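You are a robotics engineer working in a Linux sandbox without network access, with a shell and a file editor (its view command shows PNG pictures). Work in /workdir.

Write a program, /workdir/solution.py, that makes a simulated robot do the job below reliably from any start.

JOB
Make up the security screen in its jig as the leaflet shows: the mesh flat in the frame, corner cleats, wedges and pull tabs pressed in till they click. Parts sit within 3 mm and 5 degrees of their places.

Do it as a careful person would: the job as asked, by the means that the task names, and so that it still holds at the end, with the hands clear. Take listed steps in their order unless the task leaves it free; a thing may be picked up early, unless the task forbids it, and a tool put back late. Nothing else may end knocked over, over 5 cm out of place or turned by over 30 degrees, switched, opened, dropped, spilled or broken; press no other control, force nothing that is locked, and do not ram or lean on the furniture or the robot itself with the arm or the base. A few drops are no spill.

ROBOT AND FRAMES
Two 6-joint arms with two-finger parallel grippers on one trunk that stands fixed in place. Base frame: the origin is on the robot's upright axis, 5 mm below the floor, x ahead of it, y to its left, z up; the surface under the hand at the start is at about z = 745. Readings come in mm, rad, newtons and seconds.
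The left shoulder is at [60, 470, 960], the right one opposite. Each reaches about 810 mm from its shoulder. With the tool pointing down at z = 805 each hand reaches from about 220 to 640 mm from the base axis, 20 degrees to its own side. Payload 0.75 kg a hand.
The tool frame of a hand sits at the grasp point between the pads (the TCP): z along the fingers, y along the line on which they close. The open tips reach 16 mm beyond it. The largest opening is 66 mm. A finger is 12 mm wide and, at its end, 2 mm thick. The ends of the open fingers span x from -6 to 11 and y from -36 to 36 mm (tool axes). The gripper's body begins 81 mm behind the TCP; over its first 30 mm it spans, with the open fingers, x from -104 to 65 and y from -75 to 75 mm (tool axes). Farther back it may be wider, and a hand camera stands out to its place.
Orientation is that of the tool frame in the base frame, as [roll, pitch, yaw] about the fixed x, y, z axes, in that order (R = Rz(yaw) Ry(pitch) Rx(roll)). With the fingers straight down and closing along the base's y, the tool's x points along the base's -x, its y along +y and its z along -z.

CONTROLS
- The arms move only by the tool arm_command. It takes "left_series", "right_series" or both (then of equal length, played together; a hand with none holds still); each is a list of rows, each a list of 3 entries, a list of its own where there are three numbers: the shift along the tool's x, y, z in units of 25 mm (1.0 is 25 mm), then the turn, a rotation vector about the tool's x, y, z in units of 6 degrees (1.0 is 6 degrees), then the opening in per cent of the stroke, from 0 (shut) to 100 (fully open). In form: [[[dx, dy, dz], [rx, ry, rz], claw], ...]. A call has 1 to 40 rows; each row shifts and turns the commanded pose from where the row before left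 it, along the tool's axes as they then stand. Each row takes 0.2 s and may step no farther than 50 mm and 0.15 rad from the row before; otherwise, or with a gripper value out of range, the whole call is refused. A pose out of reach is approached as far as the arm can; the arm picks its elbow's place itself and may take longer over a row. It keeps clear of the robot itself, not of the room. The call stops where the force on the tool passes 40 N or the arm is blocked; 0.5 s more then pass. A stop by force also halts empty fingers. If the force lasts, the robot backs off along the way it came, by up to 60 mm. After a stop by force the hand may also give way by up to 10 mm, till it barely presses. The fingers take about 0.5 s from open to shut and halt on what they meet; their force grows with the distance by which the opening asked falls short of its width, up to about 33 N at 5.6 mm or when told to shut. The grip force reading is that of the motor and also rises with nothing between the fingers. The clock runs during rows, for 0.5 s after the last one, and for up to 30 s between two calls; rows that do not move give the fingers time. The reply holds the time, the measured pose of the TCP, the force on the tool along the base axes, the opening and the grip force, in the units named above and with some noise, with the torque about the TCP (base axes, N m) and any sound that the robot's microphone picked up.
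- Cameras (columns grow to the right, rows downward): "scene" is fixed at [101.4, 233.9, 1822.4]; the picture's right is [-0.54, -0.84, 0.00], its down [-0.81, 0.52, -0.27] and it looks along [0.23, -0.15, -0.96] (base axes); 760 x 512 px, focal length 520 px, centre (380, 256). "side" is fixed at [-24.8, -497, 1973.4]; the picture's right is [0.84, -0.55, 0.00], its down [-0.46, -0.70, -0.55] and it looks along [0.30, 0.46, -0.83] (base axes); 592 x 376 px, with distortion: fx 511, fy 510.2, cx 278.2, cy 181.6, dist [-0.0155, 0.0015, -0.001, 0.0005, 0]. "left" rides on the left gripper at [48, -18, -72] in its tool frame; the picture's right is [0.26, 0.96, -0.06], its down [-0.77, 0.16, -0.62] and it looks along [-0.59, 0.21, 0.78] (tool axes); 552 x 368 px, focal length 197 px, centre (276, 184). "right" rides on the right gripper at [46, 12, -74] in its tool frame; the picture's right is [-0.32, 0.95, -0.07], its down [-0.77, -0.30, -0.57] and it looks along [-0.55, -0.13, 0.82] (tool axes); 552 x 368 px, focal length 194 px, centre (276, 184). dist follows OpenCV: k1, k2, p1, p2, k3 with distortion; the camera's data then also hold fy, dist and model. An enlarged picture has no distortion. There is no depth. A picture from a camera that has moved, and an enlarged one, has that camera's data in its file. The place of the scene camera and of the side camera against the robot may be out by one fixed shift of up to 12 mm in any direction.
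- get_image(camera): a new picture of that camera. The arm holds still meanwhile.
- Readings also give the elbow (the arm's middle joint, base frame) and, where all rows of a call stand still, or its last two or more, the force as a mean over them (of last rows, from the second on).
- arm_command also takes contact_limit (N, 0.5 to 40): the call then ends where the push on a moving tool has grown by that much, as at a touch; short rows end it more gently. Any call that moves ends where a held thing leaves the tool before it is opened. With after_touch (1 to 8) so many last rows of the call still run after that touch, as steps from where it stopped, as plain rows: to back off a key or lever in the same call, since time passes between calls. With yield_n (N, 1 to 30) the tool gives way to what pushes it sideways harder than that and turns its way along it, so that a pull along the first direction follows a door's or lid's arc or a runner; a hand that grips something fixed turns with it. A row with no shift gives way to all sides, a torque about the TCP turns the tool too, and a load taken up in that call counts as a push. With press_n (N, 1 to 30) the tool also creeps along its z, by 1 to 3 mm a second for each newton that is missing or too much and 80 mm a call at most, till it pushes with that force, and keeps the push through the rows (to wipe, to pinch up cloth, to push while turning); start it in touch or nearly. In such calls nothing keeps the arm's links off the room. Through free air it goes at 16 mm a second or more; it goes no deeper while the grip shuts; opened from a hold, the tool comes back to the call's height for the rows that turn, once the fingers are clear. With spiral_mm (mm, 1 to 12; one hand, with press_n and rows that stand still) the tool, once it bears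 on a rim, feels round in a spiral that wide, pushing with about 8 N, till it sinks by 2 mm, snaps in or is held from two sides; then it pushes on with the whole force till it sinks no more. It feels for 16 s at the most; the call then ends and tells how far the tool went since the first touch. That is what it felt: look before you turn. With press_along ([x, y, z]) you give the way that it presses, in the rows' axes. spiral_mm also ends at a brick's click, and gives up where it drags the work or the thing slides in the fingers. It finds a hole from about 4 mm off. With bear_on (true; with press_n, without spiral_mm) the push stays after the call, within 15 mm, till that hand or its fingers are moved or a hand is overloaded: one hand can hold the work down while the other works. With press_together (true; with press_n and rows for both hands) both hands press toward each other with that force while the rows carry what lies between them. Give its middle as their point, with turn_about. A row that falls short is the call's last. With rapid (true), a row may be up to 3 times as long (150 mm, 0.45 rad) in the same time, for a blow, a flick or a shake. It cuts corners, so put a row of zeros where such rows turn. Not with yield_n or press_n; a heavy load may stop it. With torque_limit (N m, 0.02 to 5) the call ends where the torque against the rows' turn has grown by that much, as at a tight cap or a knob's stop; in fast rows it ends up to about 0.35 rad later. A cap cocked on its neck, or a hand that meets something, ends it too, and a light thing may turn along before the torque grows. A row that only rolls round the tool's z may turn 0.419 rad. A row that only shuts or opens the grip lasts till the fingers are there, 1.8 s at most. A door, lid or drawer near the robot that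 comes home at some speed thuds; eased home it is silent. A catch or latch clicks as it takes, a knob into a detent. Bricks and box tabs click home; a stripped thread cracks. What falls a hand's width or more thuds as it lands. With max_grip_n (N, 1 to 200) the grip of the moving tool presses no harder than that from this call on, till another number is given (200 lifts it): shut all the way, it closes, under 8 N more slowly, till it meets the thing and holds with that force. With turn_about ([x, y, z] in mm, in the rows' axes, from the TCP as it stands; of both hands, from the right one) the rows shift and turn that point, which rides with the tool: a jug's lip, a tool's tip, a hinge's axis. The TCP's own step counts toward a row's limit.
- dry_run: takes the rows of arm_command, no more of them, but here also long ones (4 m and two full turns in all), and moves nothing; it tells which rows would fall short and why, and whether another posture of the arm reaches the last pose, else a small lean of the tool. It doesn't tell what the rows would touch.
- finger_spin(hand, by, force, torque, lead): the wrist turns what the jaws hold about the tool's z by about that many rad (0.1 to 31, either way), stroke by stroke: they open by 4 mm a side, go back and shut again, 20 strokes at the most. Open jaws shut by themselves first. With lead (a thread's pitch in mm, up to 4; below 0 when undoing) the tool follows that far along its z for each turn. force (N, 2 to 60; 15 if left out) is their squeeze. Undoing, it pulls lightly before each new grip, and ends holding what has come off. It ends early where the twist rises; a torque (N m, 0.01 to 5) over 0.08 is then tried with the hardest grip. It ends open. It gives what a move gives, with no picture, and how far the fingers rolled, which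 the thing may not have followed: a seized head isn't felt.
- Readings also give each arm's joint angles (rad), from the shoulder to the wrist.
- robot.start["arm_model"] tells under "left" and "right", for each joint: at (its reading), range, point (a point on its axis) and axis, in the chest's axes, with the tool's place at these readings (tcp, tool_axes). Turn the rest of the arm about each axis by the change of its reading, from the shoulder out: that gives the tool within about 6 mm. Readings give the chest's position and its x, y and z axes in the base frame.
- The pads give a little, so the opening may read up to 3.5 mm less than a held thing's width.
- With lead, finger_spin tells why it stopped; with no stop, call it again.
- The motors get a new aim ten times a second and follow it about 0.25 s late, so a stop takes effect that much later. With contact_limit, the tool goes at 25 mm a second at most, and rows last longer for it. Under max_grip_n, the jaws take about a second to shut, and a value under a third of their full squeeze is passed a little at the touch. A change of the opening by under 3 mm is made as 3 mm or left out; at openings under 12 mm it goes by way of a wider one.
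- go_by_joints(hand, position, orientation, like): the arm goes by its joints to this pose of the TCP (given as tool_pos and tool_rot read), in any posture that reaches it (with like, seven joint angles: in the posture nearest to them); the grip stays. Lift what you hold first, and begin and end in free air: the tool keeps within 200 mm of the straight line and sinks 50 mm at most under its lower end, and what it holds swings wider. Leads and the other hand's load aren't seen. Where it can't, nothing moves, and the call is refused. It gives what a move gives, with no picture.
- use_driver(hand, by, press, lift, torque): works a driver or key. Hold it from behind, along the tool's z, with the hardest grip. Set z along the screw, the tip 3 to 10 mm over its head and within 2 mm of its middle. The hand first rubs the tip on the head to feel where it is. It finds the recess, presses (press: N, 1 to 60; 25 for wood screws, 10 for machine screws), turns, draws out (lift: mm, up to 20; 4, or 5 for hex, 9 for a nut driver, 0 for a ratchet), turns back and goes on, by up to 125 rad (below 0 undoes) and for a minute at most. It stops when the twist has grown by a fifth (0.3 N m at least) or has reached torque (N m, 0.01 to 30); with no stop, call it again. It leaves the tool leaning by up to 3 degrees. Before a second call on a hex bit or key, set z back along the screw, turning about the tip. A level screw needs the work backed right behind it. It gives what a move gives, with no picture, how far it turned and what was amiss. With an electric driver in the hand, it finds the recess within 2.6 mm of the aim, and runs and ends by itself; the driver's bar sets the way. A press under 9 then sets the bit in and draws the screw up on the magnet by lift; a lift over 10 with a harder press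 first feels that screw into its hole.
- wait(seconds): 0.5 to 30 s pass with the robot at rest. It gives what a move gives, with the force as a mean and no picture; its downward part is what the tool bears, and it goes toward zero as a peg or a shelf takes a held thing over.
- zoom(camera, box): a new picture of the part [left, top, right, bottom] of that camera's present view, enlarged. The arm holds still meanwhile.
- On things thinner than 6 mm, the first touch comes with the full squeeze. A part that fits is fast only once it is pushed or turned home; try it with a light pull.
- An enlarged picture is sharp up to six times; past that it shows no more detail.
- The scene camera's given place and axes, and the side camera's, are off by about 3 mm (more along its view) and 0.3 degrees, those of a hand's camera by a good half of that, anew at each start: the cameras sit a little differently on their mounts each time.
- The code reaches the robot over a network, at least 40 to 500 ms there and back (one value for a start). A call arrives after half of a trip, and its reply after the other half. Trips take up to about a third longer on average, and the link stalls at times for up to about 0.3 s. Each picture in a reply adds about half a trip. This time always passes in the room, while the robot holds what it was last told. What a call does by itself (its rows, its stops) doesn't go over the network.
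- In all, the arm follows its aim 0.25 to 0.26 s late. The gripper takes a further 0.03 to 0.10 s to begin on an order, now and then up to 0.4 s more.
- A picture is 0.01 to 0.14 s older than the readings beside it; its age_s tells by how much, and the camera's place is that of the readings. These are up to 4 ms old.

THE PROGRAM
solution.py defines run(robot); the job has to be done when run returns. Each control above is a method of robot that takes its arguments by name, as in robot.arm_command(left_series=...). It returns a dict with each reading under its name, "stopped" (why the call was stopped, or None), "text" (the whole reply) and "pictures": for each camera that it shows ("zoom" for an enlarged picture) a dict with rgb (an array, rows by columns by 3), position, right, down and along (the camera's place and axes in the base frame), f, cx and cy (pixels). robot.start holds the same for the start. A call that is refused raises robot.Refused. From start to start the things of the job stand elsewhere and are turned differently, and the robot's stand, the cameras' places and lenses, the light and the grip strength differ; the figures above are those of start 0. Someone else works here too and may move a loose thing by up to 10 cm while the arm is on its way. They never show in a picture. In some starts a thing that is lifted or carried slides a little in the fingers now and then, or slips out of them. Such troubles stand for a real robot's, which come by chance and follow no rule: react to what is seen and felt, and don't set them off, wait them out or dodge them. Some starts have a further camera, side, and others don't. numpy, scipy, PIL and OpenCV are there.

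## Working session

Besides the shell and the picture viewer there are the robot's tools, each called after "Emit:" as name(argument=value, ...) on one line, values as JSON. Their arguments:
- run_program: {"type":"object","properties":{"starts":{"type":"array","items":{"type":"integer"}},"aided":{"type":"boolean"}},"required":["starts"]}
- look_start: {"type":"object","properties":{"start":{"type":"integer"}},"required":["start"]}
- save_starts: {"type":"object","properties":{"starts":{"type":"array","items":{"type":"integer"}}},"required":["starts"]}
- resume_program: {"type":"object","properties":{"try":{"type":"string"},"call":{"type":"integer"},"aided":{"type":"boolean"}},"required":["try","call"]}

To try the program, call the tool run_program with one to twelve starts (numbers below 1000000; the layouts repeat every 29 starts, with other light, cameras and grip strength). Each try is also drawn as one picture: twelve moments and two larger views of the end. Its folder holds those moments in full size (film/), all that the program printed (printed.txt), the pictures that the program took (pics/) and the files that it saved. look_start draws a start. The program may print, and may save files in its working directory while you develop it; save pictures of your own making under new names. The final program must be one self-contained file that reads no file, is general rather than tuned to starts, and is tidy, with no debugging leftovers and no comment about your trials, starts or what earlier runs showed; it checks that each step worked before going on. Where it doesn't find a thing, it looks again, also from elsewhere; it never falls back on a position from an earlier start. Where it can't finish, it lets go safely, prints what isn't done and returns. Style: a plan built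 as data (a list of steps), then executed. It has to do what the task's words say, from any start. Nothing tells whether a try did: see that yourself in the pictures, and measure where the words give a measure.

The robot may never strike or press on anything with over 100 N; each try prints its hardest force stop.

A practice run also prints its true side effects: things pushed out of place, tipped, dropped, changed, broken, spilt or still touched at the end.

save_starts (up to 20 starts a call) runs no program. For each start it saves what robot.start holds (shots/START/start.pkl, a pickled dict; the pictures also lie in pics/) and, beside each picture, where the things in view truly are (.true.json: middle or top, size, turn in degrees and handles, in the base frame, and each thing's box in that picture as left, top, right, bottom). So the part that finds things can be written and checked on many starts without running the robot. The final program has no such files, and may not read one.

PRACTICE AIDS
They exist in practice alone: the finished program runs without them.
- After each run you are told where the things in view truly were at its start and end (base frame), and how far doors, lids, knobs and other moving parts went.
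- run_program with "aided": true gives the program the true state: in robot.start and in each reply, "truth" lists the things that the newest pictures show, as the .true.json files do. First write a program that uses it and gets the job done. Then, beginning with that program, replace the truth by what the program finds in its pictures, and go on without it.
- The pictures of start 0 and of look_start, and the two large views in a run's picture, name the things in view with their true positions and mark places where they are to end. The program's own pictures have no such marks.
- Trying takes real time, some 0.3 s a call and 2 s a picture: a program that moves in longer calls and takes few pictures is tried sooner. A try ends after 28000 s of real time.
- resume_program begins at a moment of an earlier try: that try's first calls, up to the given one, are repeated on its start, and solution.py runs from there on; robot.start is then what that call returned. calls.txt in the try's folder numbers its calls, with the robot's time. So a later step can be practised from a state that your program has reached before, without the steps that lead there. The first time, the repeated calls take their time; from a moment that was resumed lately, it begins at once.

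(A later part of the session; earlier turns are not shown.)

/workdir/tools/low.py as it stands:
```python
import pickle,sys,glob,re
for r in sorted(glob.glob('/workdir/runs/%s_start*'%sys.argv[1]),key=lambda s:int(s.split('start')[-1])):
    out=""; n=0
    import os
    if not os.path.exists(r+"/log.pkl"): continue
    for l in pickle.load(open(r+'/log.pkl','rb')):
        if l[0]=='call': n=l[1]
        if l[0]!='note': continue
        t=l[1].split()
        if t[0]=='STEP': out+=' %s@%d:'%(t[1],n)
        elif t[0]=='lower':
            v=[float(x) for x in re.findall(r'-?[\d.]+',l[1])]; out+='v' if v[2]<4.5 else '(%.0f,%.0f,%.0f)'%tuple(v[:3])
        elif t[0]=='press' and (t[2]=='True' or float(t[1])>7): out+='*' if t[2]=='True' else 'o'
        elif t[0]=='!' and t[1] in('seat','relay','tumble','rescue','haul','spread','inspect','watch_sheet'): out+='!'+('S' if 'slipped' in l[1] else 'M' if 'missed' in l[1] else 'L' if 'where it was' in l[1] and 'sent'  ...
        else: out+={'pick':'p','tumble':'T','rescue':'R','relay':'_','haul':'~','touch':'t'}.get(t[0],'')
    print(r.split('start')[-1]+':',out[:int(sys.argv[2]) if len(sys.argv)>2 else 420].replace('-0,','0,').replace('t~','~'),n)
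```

Emit:
run_program(starts=[87,88,89,90,91,92,93,95,96,98,99,101], aided=true)

```text
start 87: the program ran to its end; ended at 1134 s after 769 calls; force stops 0; side effects: none; picture: runs/025_start87/film.png
truly, at the start (base frame, mm): long frame bar middle [675.0, 393.0, 752.0], turned 54.0 degrees; short frame bar middle [364.0, 419.0, 752.0], turned -74.0 degrees; long frame bar middle [510.0, 473.0, 752.0], turned -66.0 degrees; short frame bar middle [299.0, 354.0, 752.0], turned -75.0 degrees; steel mesh sheet middle [523.0, -199.0, 772.0], turned -80.0 degrees; corner cleat middle [291.0, 573.0, 753.0], turned 123.0 degrees; long mesh wedge middle [398.0, -228.0, 761.0], turned -85.0 degrees; corner cleat middle [224.0, 391.0, 753.0], turned 1.0 degrees; short mesh wedge middle [314.0, -235.0, 761.0], turned 95.0 degrees; pull tab middle [292.0, -8.0, 752.0], turned -11.0 degrees; corner cleat middle [287.0, 169.0, 753.0], turned 87.0 degrees; long mesh wedge middle [356.0, -231.0, 761.0], turned -85.0 degrees; corner cleat middle [252.0, 77.0, 753.0], turned 25.0 degrees; short mesh wedge middle [473.0, -66.0, 752.0], turned 3.0 degrees; pull tab middle [294.0, -72.0, 752.0], turned -77.0 degrees; wedge board middle [335.0, -233.0, 753.0], turned -85.0 degrees
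truly, at the end (base frame, mm): long frame bar middle [383.0, 97.0, 764.0], turned -85.0 degrees; short frame bar middle [446.0, 205.0, 764.0], turned -175.0 degrees; long frame bar middle [527.0, 110.0, 764.0], turned 95.0 degrees; short frame bar middle [465.0, 2.0, 764.0], turned 5.0 degrees; steel mesh sheet middle [455.0, 103.0, 769.0], turned -85.0 degrees; corner cleat middle [530.0, 13.0, 771.0], turned 5.0 degrees; long mesh wedge middle [390.0, 97.0, 771.0], turned -85.0 degrees; corner cleat middle [381.0, 193.0, 771.0], turned -175.0 degrees; short mesh wedge middle [447.0, 198.0, 771.0], turned -175.0 degrees; pull tab middle [445.0, 214.0, 778.0], turned -175.0 degrees; corner cleat middle [513.0, 205.0, 771.0], turned 95.0 degrees; long mesh wedge middle [521.0, 109.0, 771.0], turned -85.0 degrees; corner cleat middle [398.0, 1.0, 771.0], turned -85.0 degrees; short mesh wedge middle [464.0, 8.0, 771.0], turned 5.0 degrees; pull tab middle [466.0, -8.0, 778.0], turned 5.0 degrees; pull handle box middle [375.0, -853.0, 758.0], turned -87.0 degrees
The screen is made up.

start 88: the program ran to its end; ended at 1553 s after 833 calls; force stops 0; side effects: none; picture: runs/025_start88/film.png
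truly, at the start (base frame, mm): long frame bar middle [493.0, 303.0, 748.0], turned -98.0 degrees; short frame bar middle [563.0, 285.0, 748.0], turned 74.0 degrees; long frame bar middle [668.0, 284.0, 748.0], turned -92.0 degrees; short frame bar middle [376.0, 269.0, 748.0], turned -73.0 degrees; steel mesh sheet middle [599.0, -198.0, 770.0], turned -120.0 degrees; corner cleat middle [348.0, 444.0, 748.0], turned 139.0 degrees; long mesh wedge middle [466.0, -270.0, 757.0], turned -75.0 degrees; corner cleat middle [380.0, 41.0, 748.0], turned 116.0 degrees; short mesh wedge middle [390.0, -291.0, 757.0], turned 105.0 degrees; pull tab middle [313.0, 42.0, 747.0], turned -80.0 degrees; corner cleat middle [323.0, 258.0, 748.0], turned -85.0 degrees; long mesh wedge middle [428.0, -281.0, 757.0], turned -75.0 degrees; corner cleat middle [325.0, 177.0, 748.0], turned -179.0 degrees; short mesh wedge middle [353.0, -105.0, 748.0], turned 37.0 degrees; pull tab middle [377.0, 108.0, 747.0], turned 97.0 degrees; wedge board middle [409.0, -286.0, 748.0], turned -75.0 degrees
truly, at the end (base frame, mm): long frame bar middle [594.0, 15.0, 759.0], turned 95.0 degrees; short frame bar middle [517.0, 105.0, 759.0], turned -175.0 degrees; long frame bar middle [458.0, 3.0, 759.0], turned -85.0 degrees; short frame bar middle [534.0, -88.0, 759.0], turned 5.0 degrees; steel mesh sheet middle [525.0, 9.0, 764.0], turned -85.0 degrees; corner cleat middle [471.0, -88.0, 766.0], turned -85.0 degrees; long mesh wedge middle [464.0, 3.0, 766.0], turned 95.0 degrees; corner cleat middle [596.0, -76.0, 766.0], turned 5.0 degrees; short mesh wedge middle [534.0, -82.0, 766.0], turned 5.0 degrees; pull tab middle [516.0, 114.0, 772.0], turned -174.0 degrees; corner cleat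 middle [455.0, 94.0, 766.0], turned -175.0 degrees; long mesh wedge middle [588.0, 14.0, 766.0], turned 95.0 degrees; corner cleat middle [580.0, 105.0, 766.0], turned 95.0 degrees; short mesh wedge middle [518.0, 99.0, 766.0], turned -175.0 degrees; pull tab middle [535.0, -96.0, 772.0], turned 5.0 degrees
The screen is made up.

start 89: the program ran to its end; ended at 1316 s after 827 calls; force stops 1, the hardest at 40 N; side effects: none; picture: runs/025_start89/film.png
truly, at the start (base frame, mm): long frame bar middle [558.0, 411.0, 739.0], turned 94.0 degrees; short frame bar middle [372.0, 389.0, 739.0], turned -70.0 degrees; long frame bar middle [471.0, 357.0, 739.0], turned 94.0 degrees; short frame bar middle [315.0, 331.0, 739.0], turned -75.0 degrees; steel mesh sheet middle [626.0, -219.0, 758.0], turned 119.0 degrees; corner cleat middle [254.0, 313.0, 740.0], turned -76.0 degrees; long mesh wedge middle [454.0, -268.0, 749.0], turned -72.0 degrees; corner cleat middle [251.0, 171.0, 740.0], turned 22.0 degrees; short mesh wedge middle [372.0, -295.0, 749.0], turned 108.0 degrees; pull tab middle [301.0, -131.0, 739.0], turned 56.0 degrees; corner cleat middle [326.0, 53.0, 740.0], turned 41.0 degrees; long mesh wedge middle [413.0, -282.0, 749.0], turned -72.0 degrees; corner cleat middle [305.0, 124.0, 740.0], turned -150.0 degrees; short mesh wedge middle [331.0, -309.0, 749.0], turned 108.0 degrees; pull tab middle [392.0, -116.0, 739.0], turned -54.0 degrees; wedge board middle [392.0, -289.0, 740.0], turned -72.0 degrees
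truly, at the end (base frame, mm): long frame bar middle [406.0, 73.0, 752.0], turned -83.0 degrees; short frame bar middle [467.0, 185.0, 752.0], turned -173.0 degrees; long frame bar middle [554.0, 90.0, 752.0], turned 97.0 degrees; short frame bar middle [492.0, -23.0, 752.0], turned 7.0 degrees; steel mesh sheet middle [479.0, 81.0, 757.0], turned 97.0 degrees; corner cleat middle [401.0, 171.0, 759.0], turned -173.0 degrees; long mesh wedge middle [547.0, 89.0, 759.0], turned -83.0 degrees; corner cleat middle [536.0, 187.0, 759.0], turned 97.0 degrees; short mesh wedge middle [468.0, 179.0, 759.0], turned -173.0 degrees; pull tab middle [466.0, 195.0, 766.0], turned -173.0 degrees; corner cleat middle [559.0, -9.0, 759.0], turned 7.0 degrees; long mesh wedge middle [413.0, 74.0, 759.0], turned 97.0 degrees; corner cleat middle [424.0, -25.0, 759.0], turned -84.0 degrees; short mesh wedge middle [492.0, -16.0, 759.0], turned -173.0 degrees; pull tab middle [493.0, -32.0, 766.0], turned 7.0 degrees; pull handle box middle [427.0, -877.0, 746.0], turned -85.0 degrees
The screen is made up.

start 90: the program ran to its end; ended at 1312 s after 745 calls; force stops 0; side effects: none; picture: runs/025_start90/film.png
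truly, at the start (base frame, mm): long frame bar middle [632.0, 350.0, 756.0], turned -99.0 degrees; short frame bar middle [506.0, 390.0, 756.0], turned 74.0 degrees; long frame bar middle [398.0, 356.0, 756.0], turned 74.0 degrees; short frame bar middle [325.0, 328.0, 756.0], turned -113.0 degrees; steel mesh sheet middle [532.0, -178.0, 775.0], turned -65.0 degrees; corner cleat middle [315.0, 549.0, 757.0], turned -100.0 degrees; long mesh wedge middle [372.0, -280.0, 765.0], turned -102.0 degrees; corner cleat middle [579.0, 29.0, 757.0], turned 59.0 degrees; short mesh wedge middle [294.0, -263.0, 765.0], turned 78.0 degrees; pull tab middle [279.0, 170.0, 756.0], turned -10.0 degrees; corner cleat middle [241.0, 224.0, 757.0], turned 84.0 degrees; long mesh wedge middle [333.0, -272.0, 765.0], turned -102.0 degrees; corner cleat middle [261.0, -64.0, 757.0], turned -32.0 degrees; short mesh wedge middle [267.0, -140.0, 756.0], turned 171.0 degrees; pull tab middle [255.0, 468.0, 756.0], turned 52.0 degrees; mesh rest middle [536.0, -177.0, 762.0], turned -82.0 degrees
truly, at the end (base frame, mm): long frame bar middle [374.0, 63.0, 768.0], turned -93.0 degrees; short frame bar middle [448.0, 157.0, 768.0], turned 177.0 degrees; long frame bar middle [512.0, 55.0, 768.0], turned 87.0 degrees; short frame bar middle [438.0, -38.0, 768.0], turned -3.0 degrees; steel mesh sheet middle [442.0, 59.0, 773.0], turned -93.0 degrees; corner cleat middle [375.0, -29.0, 775.0], turned -93.0 degrees; long mesh wedge middle [506.0, 56.0, 775.0], turned -93.0 degrees; corner cleat middle [384.0, 154.0, 775.0], turned 177.0 degrees; short mesh wedge middle [447.0, 151.0, 775.0], turned 177.0 degrees; pull tab middle [438.0, -47.0, 781.0], turned -3.0 degrees; corner cleat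 middle [511.0, 148.0, 775.0], turned 87.0 degrees; long mesh wedge middle [380.0, 63.0, 775.0], turned -93.0 degrees; corner cleat middle [502.0, -36.0, 775.0], turned -3.0 degrees; short mesh wedge middle [438.0, -32.0, 775.0], turned -3.0 degrees; pull tab middle [448.0, 165.0, 781.0], turned -3.0 degrees; pull handle box middle [225.0, -876.0, 764.0], turned -95.0 degrees
The screen is made up.

start 91: the program ran to its end; ended at 1748 s after 1031 calls; force stops 0; side effects: none; picture: runs/025_start91/film.png
truly, at the start (base frame, mm): long frame bar middle [470.0, 408.0, 744.0], turned 97.0 degrees; short frame bar middle [675.0, 153.0, 744.0], turned -81.0 degrees; long frame bar middle [583.0, 329.0, 744.0], turned -83.0 degrees; short frame bar middle [390.0, 325.0, 744.0], turned -112.0 degrees; steel mesh sheet middle [614.0, -211.0, 764.0], turned -116.0 degrees; corner cleat middle [334.0, -138.0, 745.0], turned 22.0 degrees; long mesh wedge middle [448.0, -315.0, 753.0], turned -98.0 degrees; corner cleat middle [362.0, 144.0, 745.0], turned 30.0 degrees; short mesh wedge middle [464.0, -153.0, 744.0], turned -174.0 degrees; pull tab middle [308.0, 203.0, 744.0], turned -114.0 degrees; corner cleat middle [376.0, 26.0, 745.0], turned -98.0 degrees; long mesh wedge middle [410.0, -295.0, 753.0], turned -97.0 degrees; corner cleat middle [304.0, 44.0, 745.0], turned 77.0 degrees; short mesh wedge middle [328.0, -285.0, 753.0], turned 83.0 degrees; pull tab middle [339.0, 466.0, 744.0], turned 124.0 degrees; wedge board middle [389.0, -293.0, 745.0], turned -97.0 degrees
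truly, at the end (base frame, mm): long frame bar middle [579.0, 15.0, 756.0], turned 89.0 degrees; short frame bar middle [507.0, -84.0, 756.0], turned -1.0 degrees; long frame bar middle [437.0, 17.0, 756.0], turned -91.0 degrees; short frame bar middle [510.0, 116.0, 756.0], turned 179.0 degrees; steel mesh sheet middle [508.0, 17.0, 761.0], turned -91.0 degrees; corner cleat middle [442.0, -77.0, 763.0], turned -91.0 degrees; long mesh wedge middle [573.0, 15.0, 763.0], turned -91.0 degrees; corner cleat middle [575.0, 109.0, 763.0], turned 89.0 degrees; short mesh wedge middle [507.0, -78.0, 763.0], turned -1.0 degrees; pull tab middle [507.0, -93.0, 769.0], turned -1.0 degrees; corner cleat middle [445.0, 111.0, 763.0], turned 179.0 degrees; long mesh wedge middle [444.0, 17.0, 763.0], turned 89.0 degrees; corner cleat middle [572.0, -79.0, 763.0], turned -1.0 degrees; short mesh wedge middle [510.0, 110.0, 763.0], turned -1.0 degrees; pull tab middle [510.0, 125.0, 769.0], turned 179.0 degrees; pull handle box middle [327.0, -927.0, 751.0], turned -93.0 degrees
The screen is made up.

start 92: the program ran to its end; ended at 1445 s after 952 calls; force stops 1, the hardest at 40 N; side effects: none; picture: runs/025_start92/film.png
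truly, at the start (base frame, mm): long frame bar middle [448.0, 195.0, 746.0], turned -101.0 degrees; short frame bar middle [573.0, 142.0, 746.0], turned 93.0 degrees; long frame bar middle [505.0, 220.0, 746.0], turned 80.0 degrees; short frame bar middle [634.0, 198.0, 746.0], turned -77.0 degrees; steel mesh sheet middle [586.0, -474.0, 766.0], turned 70.0 degrees; corner cleat middle [428.0, 47.0, 746.0], turned -55.0 degrees; long mesh wedge middle [408.0, -451.0, 755.0], turned -103.0 degrees; corner cleat middle [388.0, 247.0, 746.0], turned -97.0 degrees; short mesh wedge middle [408.0, -305.0, 746.0], turned 176.0 degrees; pull tab middle [378.0, 413.0, 745.0], turned 39.0 degrees; corner cleat middle [331.0, -192.0, 746.0], turned 88.0 degrees; long mesh wedge middle [367.0, -442.0, 755.0], turned -103.0 degrees; corner cleat middle [343.0, -47.0, 746.0], turned -60.0 degrees; short mesh wedge middle [298.0, -298.0, 746.0], turned -127.0 degrees; pull tab middle [359.0, 115.0, 745.0], turned 73.0 degrees; wedge board middle [347.0, -437.0, 747.0], turned -103.0 degrees
truly, at the end (base frame, mm): long frame bar middle [447.0, -129.0, 757.0], turned -96.0 degrees; short frame bar middle [527.0, -37.0, 757.0], turned 174.0 degrees; long frame bar middle [587.0, -144.0, 757.0], turned 84.0 degrees; short frame bar middle [506.0, -236.0, 757.0], turned -6.0 degrees; steel mesh sheet middle [517.0, -136.0, 763.0], turned 84.0 degrees; corner cleat middle [442.0, -224.0, 765.0], turned -96.0 degrees; long mesh wedge middle [581.0, -143.0, 765.0], turned -96.0 degrees; corner cleat middle [462.0, -36.0, 765.0], turned 174.0 degrees; short mesh wedge middle [507.0, -230.0, 765.0], turned 174.0 degrees; pull tab middle [528.0, -28.0, 771.0], turned 174.0 degrees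; corner cleat middle [572.0, -238.0, 765.0], turned -6.0 degrees; long mesh wedge middle [453.0, -130.0, 765.0], turned 84.0 degrees; corner cleat middle [591.0, -50.0, 765.0], turned 84.0 degrees; short mesh wedge middle [527.0, -43.0, 765.0], turned -6.0 degrees; pull tab middle [505.0, -245.0, 771.0], turned -6.0 degrees; wedge board middle [345.0, -437.0, 747.0], turned -103.0 degrees
The screen is made up.

start 93: the program ran to its end; ended at 1450 s after 922 calls; force stops 1, the hardest at 42 N; side effects: none; picture: runs/025_start93/film.png
truly, at the start (base frame, mm): long frame bar middle [717.0, 412.0, 749.0], turned 21.0 degrees; short frame bar middle [440.0, 340.0, 749.0], turned 99.0 degrees; long frame bar middle [358.0, 385.0, 749.0], turned 85.0 degrees; short frame bar middle [495.0, 377.0, 749.0], turned 102.0 degrees; steel mesh sheet middle [601.0, -210.0, 770.0], turned 113.0 degrees; corner cleat middle [268.0, 486.0, 750.0], turned -76.0 degrees; long mesh wedge middle [482.0, -243.0, 759.0], turned -87.0 degrees; corner cleat middle [284.0, 388.0, 750.0], turned -62.0 degrees; short mesh wedge middle [392.0, -247.0, 759.0], turned 93.0 degrees; pull tab middle [311.0, 85.0, 748.0], turned 40.0 degrees; corner cleat middle [281.0, 303.0, 750.0], turned -167.0 degrees; long mesh wedge middle [437.0, -245.0, 759.0], turned -87.0 degrees; corner cleat middle [290.0, 179.0, 750.0], turned 30.0 degrees; short mesh wedge middle [346.0, -249.0, 759.0], turned 93.0 degrees; pull tab middle [327.0, 0.0, 748.0], turned -53.0 degrees; wedge board middle [414.0, -246.0, 750.0], turned -87.0 degrees
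truly, at the end (base frame, mm): long frame bar middle [427.0, 73.0, 762.0], turned -85.0 degrees; short frame bar middle [496.0, 190.0, 762.0], turned -175.0 degrees; long frame bar middle [583.0, 86.0, 762.0], turned 95.0 degrees; short frame bar middle [514.0, -31.0, 762.0], turned 5.0 degrees; steel mesh sheet middle [505.0, 80.0, 768.0], turned 95.0 degrees; corner cleat middle [425.0, 177.0, 770.0], turned -175.0 degrees; long mesh wedge middle [576.0, 85.0, 770.0], turned 95.0 degrees; corner cleat middle [443.0, -30.0, 770.0], turned -85.0 degrees; short mesh wedge middle [514.0, -24.0, 770.0], turned 5.0 degrees; pull tab middle [515.0, -41.0, 777.0], turned -176.0 degrees; corner cleat middle [585.0, -18.0, 770.0], turned 5.0 degrees; long mesh wedge middle [434.0, 74.0, 770.0], turned -85.0 degrees; corner cleat middle [568.0, 189.0, 770.0], turned 95.0 degrees; short mesh wedge middle [497.0, 183.0, 770.0], turned -175.0 degrees; pull tab middle [495.0, 200.0, 777.0], turned -175.0 degrees; pull handle box middle [416.0, -877.0, 755.0], turned -87.0 degrees
The screen is made up.

start 95: the program ran to its end; ended at 1932 s after 986 calls; force stops 2, the hardest at 44 N; side effects: none; picture: runs/025_start95/film.png
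truly, at the start (base frame, mm): long frame bar middle [570.0, 437.0, 743.0], turned -93.0 degrees; short frame bar middle [505.0, 291.0, 743.0], turned 86.0 degrees; long frame bar middle [700.0, 468.0, 743.0], turned -61.0 degrees; short frame bar middle [398.0, 334.0, 743.0], turned -84.0 degrees; steel mesh sheet middle [670.0, -277.0, 763.0], turned 71.0 degrees; corner cleat middle [345.0, 523.0, 744.0], turned -177.0 degrees; long mesh wedge middle [525.0, -281.0, 753.0], turned -88.0 degrees; corner cleat middle [337.0, 365.0, 744.0], turned -119.0 degrees; short mesh wedge middle [380.0, -40.0, 744.0], turned -42.0 degrees; pull tab middle [322.0, -120.0, 743.0], turned -106.0 degrees; corner cleat middle [338.0, 268.0, 744.0], turned -63.0 degrees; long mesh wedge middle [481.0, -282.0, 753.0], turned -88.0 degrees; corner cleat middle [337.0, 164.0, 744.0], turned 16.0 degrees; short mesh wedge middle [334.0, -238.0, 744.0], turned 102.0 degrees; pull tab middle [375.0, -154.0, 743.0], turned -162.0 degrees; wedge board middle [458.0, -283.0, 744.0], turned -88.0 degrees
truly, at the end (base frame, mm): long frame bar middle [614.0, 50.0, 756.0], turned 96.0 degrees; short frame bar middle [549.0, -65.0, 756.0], turned 6.0 degrees; long frame bar middle [462.0, 35.0, 756.0], turned -84.0 degrees; short frame bar middle [527.0, 150.0, 756.0], turned -174.0 degrees; steel mesh sheet middle [538.0, 42.0, 762.0], turned 96.0 degrees; corner cleat middle [479.0, -66.0, 763.0], turned -84.0 degrees; long mesh wedge middle [607.0, 50.0, 764.0], turned 96.0 degrees; corner cleat middle [458.0, 136.0, 763.0], turned -174.0 degrees; short mesh wedge middle [527.0, 143.0, 764.0], turned 6.0 degrees; pull tab middle [550.0, -74.0, 770.0], turned -174.0 degrees; corner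 cleat middle [598.0, 151.0, 763.0], turned 96.0 degrees; long mesh wedge middle [469.0, 36.0, 764.0], turned -84.0 degrees; corner cleat middle [618.0, -51.0, 763.0], turned 6.0 degrees; short mesh wedge middle [548.0, -58.0, 764.0], turned 6.0 degrees; pull tab middle [525.0, 160.0, 770.0], turned -175.0 degrees
The screen is made up.

start 96: the program ran to its end; ended at 2239 s after 1425 calls; force stops 7, the hardest at 46 N; side effects: none; picture: runs/025_start96/film.png
truly, at the start (base frame, mm): long frame bar middle [465.0, 392.0, 743.0], turned 105.0 degrees; short frame bar middle [550.0, 469.0, 743.0], turned 94.0 degrees; long frame bar middle [628.0, 418.0, 743.0], turned -92.0 degrees; short frame bar middle [371.0, 507.0, 743.0], turned 106.0 degrees; steel mesh sheet middle [558.0, -196.0, 761.0], turned -78.0 degrees; corner cleat middle [268.0, 503.0, 744.0], turned -48.0 degrees; long mesh wedge middle [450.0, -239.0, 754.0], turned -85.0 degrees; corner cleat middle [389.0, 299.0, 744.0], turned -87.0 degrees; short mesh wedge middle [360.0, -247.0, 754.0], turned 95.0 degrees; pull tab middle [353.0, 87.0, 743.0], turned -150.0 degrees; corner cleat middle [301.0, 310.0, 744.0], turned -58.0 degrees; long mesh wedge middle [657.0, -118.0, 744.0], turned 85.0 degrees; corner cleat middle [311.0, 15.0, 744.0], turned 93.0 degrees; short mesh wedge middle [315.0, -251.0, 754.0], turned 95.0 degrees; pull tab middle [312.0, 190.0, 743.0], turned -111.0 degrees; wedge board middle [382.0, -245.0, 745.0], turned -85.0 degrees
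truly, at the end (base frame, mm): long frame bar middle [576.0, 110.0, 756.0], turned 95.0 degrees; short frame bar middle [488.0, 213.0, 756.0], turned -175.0 degrees; long frame bar middle [420.0, 96.0, 756.0], turned -85.0 degrees; short frame bar middle [509.0, -7.0, 756.0], turned 5.0 degrees; steel mesh sheet middle [498.0, 103.0, 763.0], turned -85.0 degrees; corner cleat middle [417.0, 200.0, 764.0], turned -175.0 degrees; long mesh wedge middle [570.0, 109.0, 765.0], turned 95.0 degrees; corner cleat middle [580.0, 6.0, 764.0], turned 5.0 degrees; short mesh wedge middle [508.0, 0.0, 765.0], turned 5.0 degrees; pull tab middle [487.0, 223.0, 771.0], turned -175.0 degrees; corner cleat middle [436.0, -7.0, 764.0], turned -85.0 degrees; long mesh wedge middle [427.0, 96.0, 765.0], turned 95.0 degrees; corner cleat middle [560.0, 213.0, 764.0], turned 95.0 degrees; short mesh wedge middle [488.0, 206.0, 765.0], turned 5.0 degrees; pull tab middle [510.0, -17.0, 771.0], turned -175.0 degrees; pull handle box middle [419.0, -854.0, 750.0], turned -87.0 degrees
The screen is made up.

start 98: the program ran to its end; ended at 2456 s after 1334 calls; force stops 3, the hardest at 45 N; side effects: none; picture: runs/025_start98/film.png
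truly, at the start (base frame, mm): long frame bar middle [642.0, 349.0, 742.0], turned 55.0 degrees; short frame bar middle [478.0, 296.0, 742.0], turned -83.0 degrees; long frame bar middle [406.0, 342.0, 742.0], turned 84.0 degrees; short frame bar middle [549.0, 399.0, 742.0], turned -87.0 degrees; steel mesh sheet middle [583.0, -217.0, 764.0], turned 78.0 degrees; corner cleat middle [335.0, -135.0, 743.0], turned 41.0 degrees; long mesh wedge middle [464.0, -252.0, 752.0], turned -87.0 degrees; corner cleat middle [320.0, 298.0, 743.0], turned -75.0 degrees; short mesh wedge middle [379.0, -264.0, 752.0], turned -88.0 degrees; pull tab middle [325.0, 107.0, 742.0], turned 46.0 degrees; corner cleat middle [328.0, 175.0, 743.0], turned 169.0 degrees; long mesh wedge middle [421.0, -258.0, 752.0], turned -87.0 degrees; corner cleat middle [373.0, -17.0, 743.0], turned -151.0 degrees; short mesh wedge middle [284.0, -188.0, 743.0], turned -89.0 degrees; pull tab middle [317.0, 388.0, 742.0], turned -54.0 degrees; wedge board middle [400.0, -263.0, 744.0], turned -87.0 degrees
truly, at the end (base frame, mm): long frame bar middle [443.0, 14.0, 755.0], turned -89.0 degrees; short frame bar middle [515.0, 121.0, 755.0], turned -179.0 degrees; long frame bar middle [591.0, 18.0, 755.0], turned 91.0 degrees; short frame bar middle [520.0, -88.0, 755.0], turned 2.0 degrees; steel mesh sheet middle [517.0, 16.0, 761.0], turned 91.0 degrees; corner cleat middle [588.0, -81.0, 762.0], turned 2.0 degrees; long mesh wedge middle [450.0, 15.0, 763.0], turned -89.0 degrees; corner cleat middle [583.0, 116.0, 762.0], turned 91.0 degrees; short mesh wedge middle [520.0, -82.0, 763.0], turned -178.0 degrees; pull tab middle [520.0, -98.0, 769.0], turned 2.0 degrees; corner cleat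 middle [447.0, 113.0, 762.0], turned -179.0 degrees; long mesh wedge middle [585.0, 18.0, 763.0], turned 91.0 degrees; corner cleat middle [452.0, -84.0, 762.0], turned -89.0 degrees; short mesh wedge middle [515.0, 114.0, 763.0], turned 2.0 degrees; pull tab middle [515.0, 130.0, 769.0], turned -178.0 degrees; pull handle box middle [372.0, -933.0, 750.0], turned -91.0 degrees
The screen is made up.

start 99: the program ran to its end; ended at 1617 s after 936 calls; force stops 0; side effects: none; picture: runs/025_start99/film.png
truly, at the start (base frame, mm): long frame bar middle [654.0, 300.0, 742.0], turned -107.0 degrees; short frame bar middle [425.0, 299.0, 742.0], turned -98.0 degrees; long frame bar middle [356.0, 318.0, 742.0], turned 89.0 degrees; short frame bar middle [526.0, 304.0, 742.0], turned -78.0 degrees; steel mesh sheet middle [596.0, -310.0, 764.0], turned 107.0 degrees; corner cleat middle [320.0, 479.0, 743.0], turned 169.0 degrees; long mesh wedge middle [452.0, -293.0, 752.0], turned -66.0 degrees; corner cleat middle [296.0, 316.0, 743.0], turned -110.0 degrees; short mesh wedge middle [343.0, -263.0, 752.0], turned 113.0 degrees; pull tab middle [312.0, 125.0, 742.0], turned -35.0 degrees; corner cleat middle [325.0, -54.0, 743.0], turned -18.0 degrees; long mesh wedge middle [611.0, -142.0, 742.0], turned 14.0 degrees; corner cleat middle [349.0, 34.0, 743.0], turned -119.0 degrees; short mesh wedge middle [332.0, -346.0, 752.0], turned -66.0 degrees; pull tab middle [328.0, -162.0, 742.0], turned 115.0 degrees; wedge board middle [392.0, -319.0, 743.0], turned -66.0 degrees
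truly, at the end (base frame, mm): long frame bar middle [416.0, -1.0, 755.0], turned -85.0 degrees; short frame bar middle [481.0, 112.0, 755.0], turned -175.0 degrees; long frame bar middle [566.0, 12.0, 755.0], turned 95.0 degrees; short frame bar middle [501.0, -101.0, 755.0], turned 5.0 degrees; steel mesh sheet middle [490.0, 6.0, 761.0], turned 95.0 degrees; corner cleat middle [413.0, 99.0, 763.0], turned -175.0 degrees; long mesh wedge middle [560.0, 12.0, 763.0], turned -85.0 degrees; corner cleat middle [551.0, 112.0, 763.0], turned 95.0 degrees; short mesh wedge middle [500.0, -94.0, 763.0], turned 5.0 degrees; pull tab middle [480.0, 121.0, 769.0], turned -175.0 degrees; corner cleat middle [569.0, -88.0, 763.0], turned 5.0 degrees; long mesh wedge middle [423.0, -1.0, 763.0], turned 95.0 degrees; corner cleat middle [432.0, -101.0, 763.0], turned -85.0 degrees; short mesh wedge middle [482.0, 105.0, 763.0], turned -175.0 degrees; pull tab middle [502.0, -110.0, 769.0], turned 5.0 degrees
The screen is made up.

start 101: the program ran to its end; ended at 1669 s after 867 calls; force stops 1, the hardest at 46 N; side effects: none; picture: runs/025_start101/film.png
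truly, at the start (base frame, mm): long frame bar middle [629.0, 203.0, 742.0], turned -116.0 degrees; short frame bar middle [462.0, 268.0, 742.0], turned -108.0 degrees; long frame bar middle [524.0, 201.0, 742.0], turned 67.0 degrees; short frame bar middle [372.0, 239.0, 742.0], turned -87.0 degrees; steel mesh sheet middle [508.0, -443.0, 763.0], turned 91.0 degrees; corner cleat middle [322.0, 388.0, 742.0], turned 19.0 degrees; long mesh wedge middle [463.0, -263.0, 742.0], turned -7.0 degrees; corner cleat middle [308.0, 174.0, 742.0], turned 178.0 degrees; short mesh wedge middle [279.0, -394.0, 752.0], turned 76.0 degrees; pull tab middle [291.0, -34.0, 741.0], turned -109.0 degrees; corner cleat middle [253.0, -141.0, 742.0], turned -107.0 degrees; long mesh wedge middle [320.0, -416.0, 752.0], turned -104.0 degrees; corner cleat middle [251.0, -243.0, 742.0], turned -113.0 degrees; short mesh wedge middle [298.0, -210.0, 742.0], turned 85.0 degrees; pull tab middle [311.0, 116.0, 741.0], turned 3.0 degrees; wedge board middle [301.0, -400.0, 743.0], turned -104.0 degrees
truly, at the end (base frame, mm): long frame bar middle [380.0, -79.0, 754.0], turned -97.0 degrees; short frame bar middle [468.0, 18.0, 754.0], turned 173.0 degrees; long frame bar middle [530.0, -98.0, 754.0], turned 83.0 degrees; short frame bar middle [442.0, -195.0, 754.0], turned -7.0 degrees; steel mesh sheet middle [454.0, -89.0, 760.0], turned 83.0 degrees; corner cleat middle [398.0, 20.0, 762.0], turned 173.0 degrees; long mesh wedge middle [524.0, -97.0, 762.0], turned -97.0 degrees; corner cleat middle [536.0, 3.0, 762.0], turned 83.0 degrees; short mesh wedge middle [467.0, 11.0, 762.0], turned 173.0 degrees; pull tab middle [440.0, -205.0, 769.0], turned -7.0 degrees; corner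 cleat middle [512.0, -197.0, 762.0], turned -7.0 degrees; long mesh wedge middle [386.0, -80.0, 762.0], turned 83.0 degrees; corner cleat middle [374.0, -181.0, 762.0], turned -97.0 degrees; short mesh wedge middle [442.0, -189.0, 762.0], turned -7.0 degrees; pull tab middle [469.0, 27.0, 769.0], turned -7.0 degrees; wedge board middle [302.0, -400.0, 743.0], turned -103.0 degrees
The screen is made up.
```

```bash
cd /workdir && ls && wc -l src/*.py && python3 tools/low.py 025 600
```

```text
dev
pics
runs
shots
solution.py
src
start0
tools
    97 src/a_geom.py
   215 src/b_shape.py
   326 src/c_match.py
   407 src/d_bench.py
   120 src/e_kin.py
   232 src/f_arm.py
   383 src/g_plan.py
   532 src/h_work.py
  2312 total
87:  0@0:pv 1@69:pv 2@93:pv 3@131:pv 4@167:p(0,0,7)* 5@200:pvot* 6@247:pv* 7@285:pv* 8@315:~~~~ 9@408:pv* 10@466:pv* 11@538:p(2,0,5)* 12@591:p(-3,2,6)ot* 13@653:pv_pv* 14@700:pv_pv_pv* 769
88:  0@0:pv 1@59:pv 2@89:pv 3@118:~pv_pv 4@189:pvot* 5@243:~pvot* 6@298:pvot* 7@343:pv* 8@371:~~~ 9@447:pv_pvot* 10@530:pv* 11@586:p(0,1,5)* 12@635:!pv_pv* 13@715:pv_p(-1,0,8)v* 14@768:pv_pv_pv* 833
89:  0@0:pv 1@59:pv 2@83:pv 3@115:pv_pv 4@193:pv* 5@224:pvot* 6@271:pv* 7@310:pv* 8@341:!K~~ 9@398:pv_pv* 10@471:pv* 11@551:pv* 12@613:pv_p(0,0,9)vot* 13@727:pv_pv* 14@774:pv_pv* 827
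90:  0@0:pv 1@57:pv 2@86:pv 3@114:pv 4@150:pv* 5@180:pv* 6@217:pvotot* 7@277:pvot* 8@321:~~ 9@381:pvot* 10@463:pvot* 11@538:p(-1,1,5)* 12@582:pv_p(-1,0,5)* 13@657:pv_pv* 14@698:pv_pv* 745
91:  0@0:~p!S~pv_p(-1,-2,5)pvpv 1@199:pv 2@231:pv 3@273:~pv_pv 4@357:pvot* 5@407:pvot* 6@472:p(1,1,6)* 7@493:p(0,0,6)* 8@520:~~ 9@577:pvot* 10@660:!S!Spv 11@761:pv* 12@829:pv_pv* 13@897:pv_pv* 14@964:pv_pv_pv* 1031
92:  0@0:pv_pv 1@106:pv 2@138:pvvpv 3@261:pv_pv 4@318:pvot* 5@378:pv* 6@409:pv* 7@441:!Lpv* 8@505:~~ 9@564:pv* 10@620:pvov* 11@720:p(0,-1,7)ot* 12@780:p(-1,0,5)* 13@847:pv_pv* 14@902:pv_pv* 952
93:  0@0:pv 1@66:pv 2@90:~pv 3@131:pv 4@181:!Lpv* 5@220:pv_pvot* 6@295:pv_pv* 7@350:pvot* 8@396:~~~~ 9@484:pv_pv* 10@572:pv* 11@635:pv* 12@691:pv_pvot* 13@782:pv_pv* 14@832:pv_!LtvRpv* 922
95:  0@0:pv 1@72:pv 2@113:pv 3@149:pv_pv 4@207:pv* 5@236:pv_pvotot* 6@312:pvot* 7@355:pv* 8@385:~~ 9@488:pv_pvot* 10@571:pv* 11@641:p(3,2,8)* 12@696:pvT!M!K!vp(-2,1,5)!StvRp(2,-2,12)* 13@887:pv_pv* 14@935:pv_pv* 986
96:  0@0:pv 1@85:pv 2@119:pv 3@166:pv 4@209:pv* 5@247:pv_p(4,-5,11)votot* 6@367:pvot* 7@423:pvotot* 8@480:~~~~ 9@574:pv_pvotototopvotototopv* 10@850:!v!!MpvT!MpvTpvT!MpvTpv* 11@1095:pv* 12@1176:pv_pv* 13@1258:pv_pv* 14@1308:pv_!MtvRpv* 1425
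98:  0@0:pv 1@76:pv 2@100:pv 3@133:~pv_pv 4@209:pvot* 5@262:pvot* 6@308:pv* 7@337:pv* 8@367:~~~ 9@440:pvotototot!StvRp!SpvTpvTpvTpvTpvTpvTpvTpv* 10@819:pvTpvototopv* 11@978:p(1,1,8)* 12@1043:!M!Mpv_p(1,0,5)* 13@1216:pv_pv* 14@1266:pv_pv_p(1,1,6)* 1334
99:  0@0:pv 1@77:pv 2@100:pv 3@133:pv_pv 4@192:pvot* 5@237:p(0,0,6)* 6@277:pvot* 7@321:pv* 8@349:~~~~~~~~~~~~ 9@561:pvot* 10@631:pvot* 11@703:p(0,0,6)* 12@745:pv_pv* 13@820:pv_pv* 14@875:pv_pv_pv* 936
101:  0@0:pv_pv 1@92:pv 2@131:pv 3@190:pv_pv 4@266:pv* 5@293:pv* 6@329:!Lpvot* 7@378:pv* 8@408:~~ 9@463:pvot* 10@530:pv* 11@582:pv* 12@640:p(-2,-4,9)* 13@690:pv_!MtvRpv* 14@789:pv_pv_p(0,1,7)v* 867
```

```bash
cd /workdir && python3 tools/notes.py 025; ls runs | tail -20; cat tools/notes.py | head -40
```

```text
024_start62
024_start63
024_start64
024_start65
024_start66
024_start68
024_start70
024_start71
025_start101
025_start87
025_start88
025_start89
025_start90
025_start91
025_start92
025_start93
025_start95
025_start96
025_start98
025_start99
import pickle,sys,glob,os
for r in glob.glob('/workdir/runs/%s_start*/log.pkl'%sys.argv[1]):
    o=r.replace('log.pkl','notes.txt')
    if os.path.exists(o): continue
    n=0; ti=''; out=[]
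    for l in pickle.load(open(r,'rb')):
        if l[0]=='call': n=l[1]
        if l[0]=='note':
            if l[1].startswith('STEP'): ti=l[1].split()[1]
            out.append('%s s%s %d %s'%(r.split('start')[1].split('/')[0],ti,n,l[1].strip()))
    open(o,'w').write('\n'.join(out)+'\n')
```

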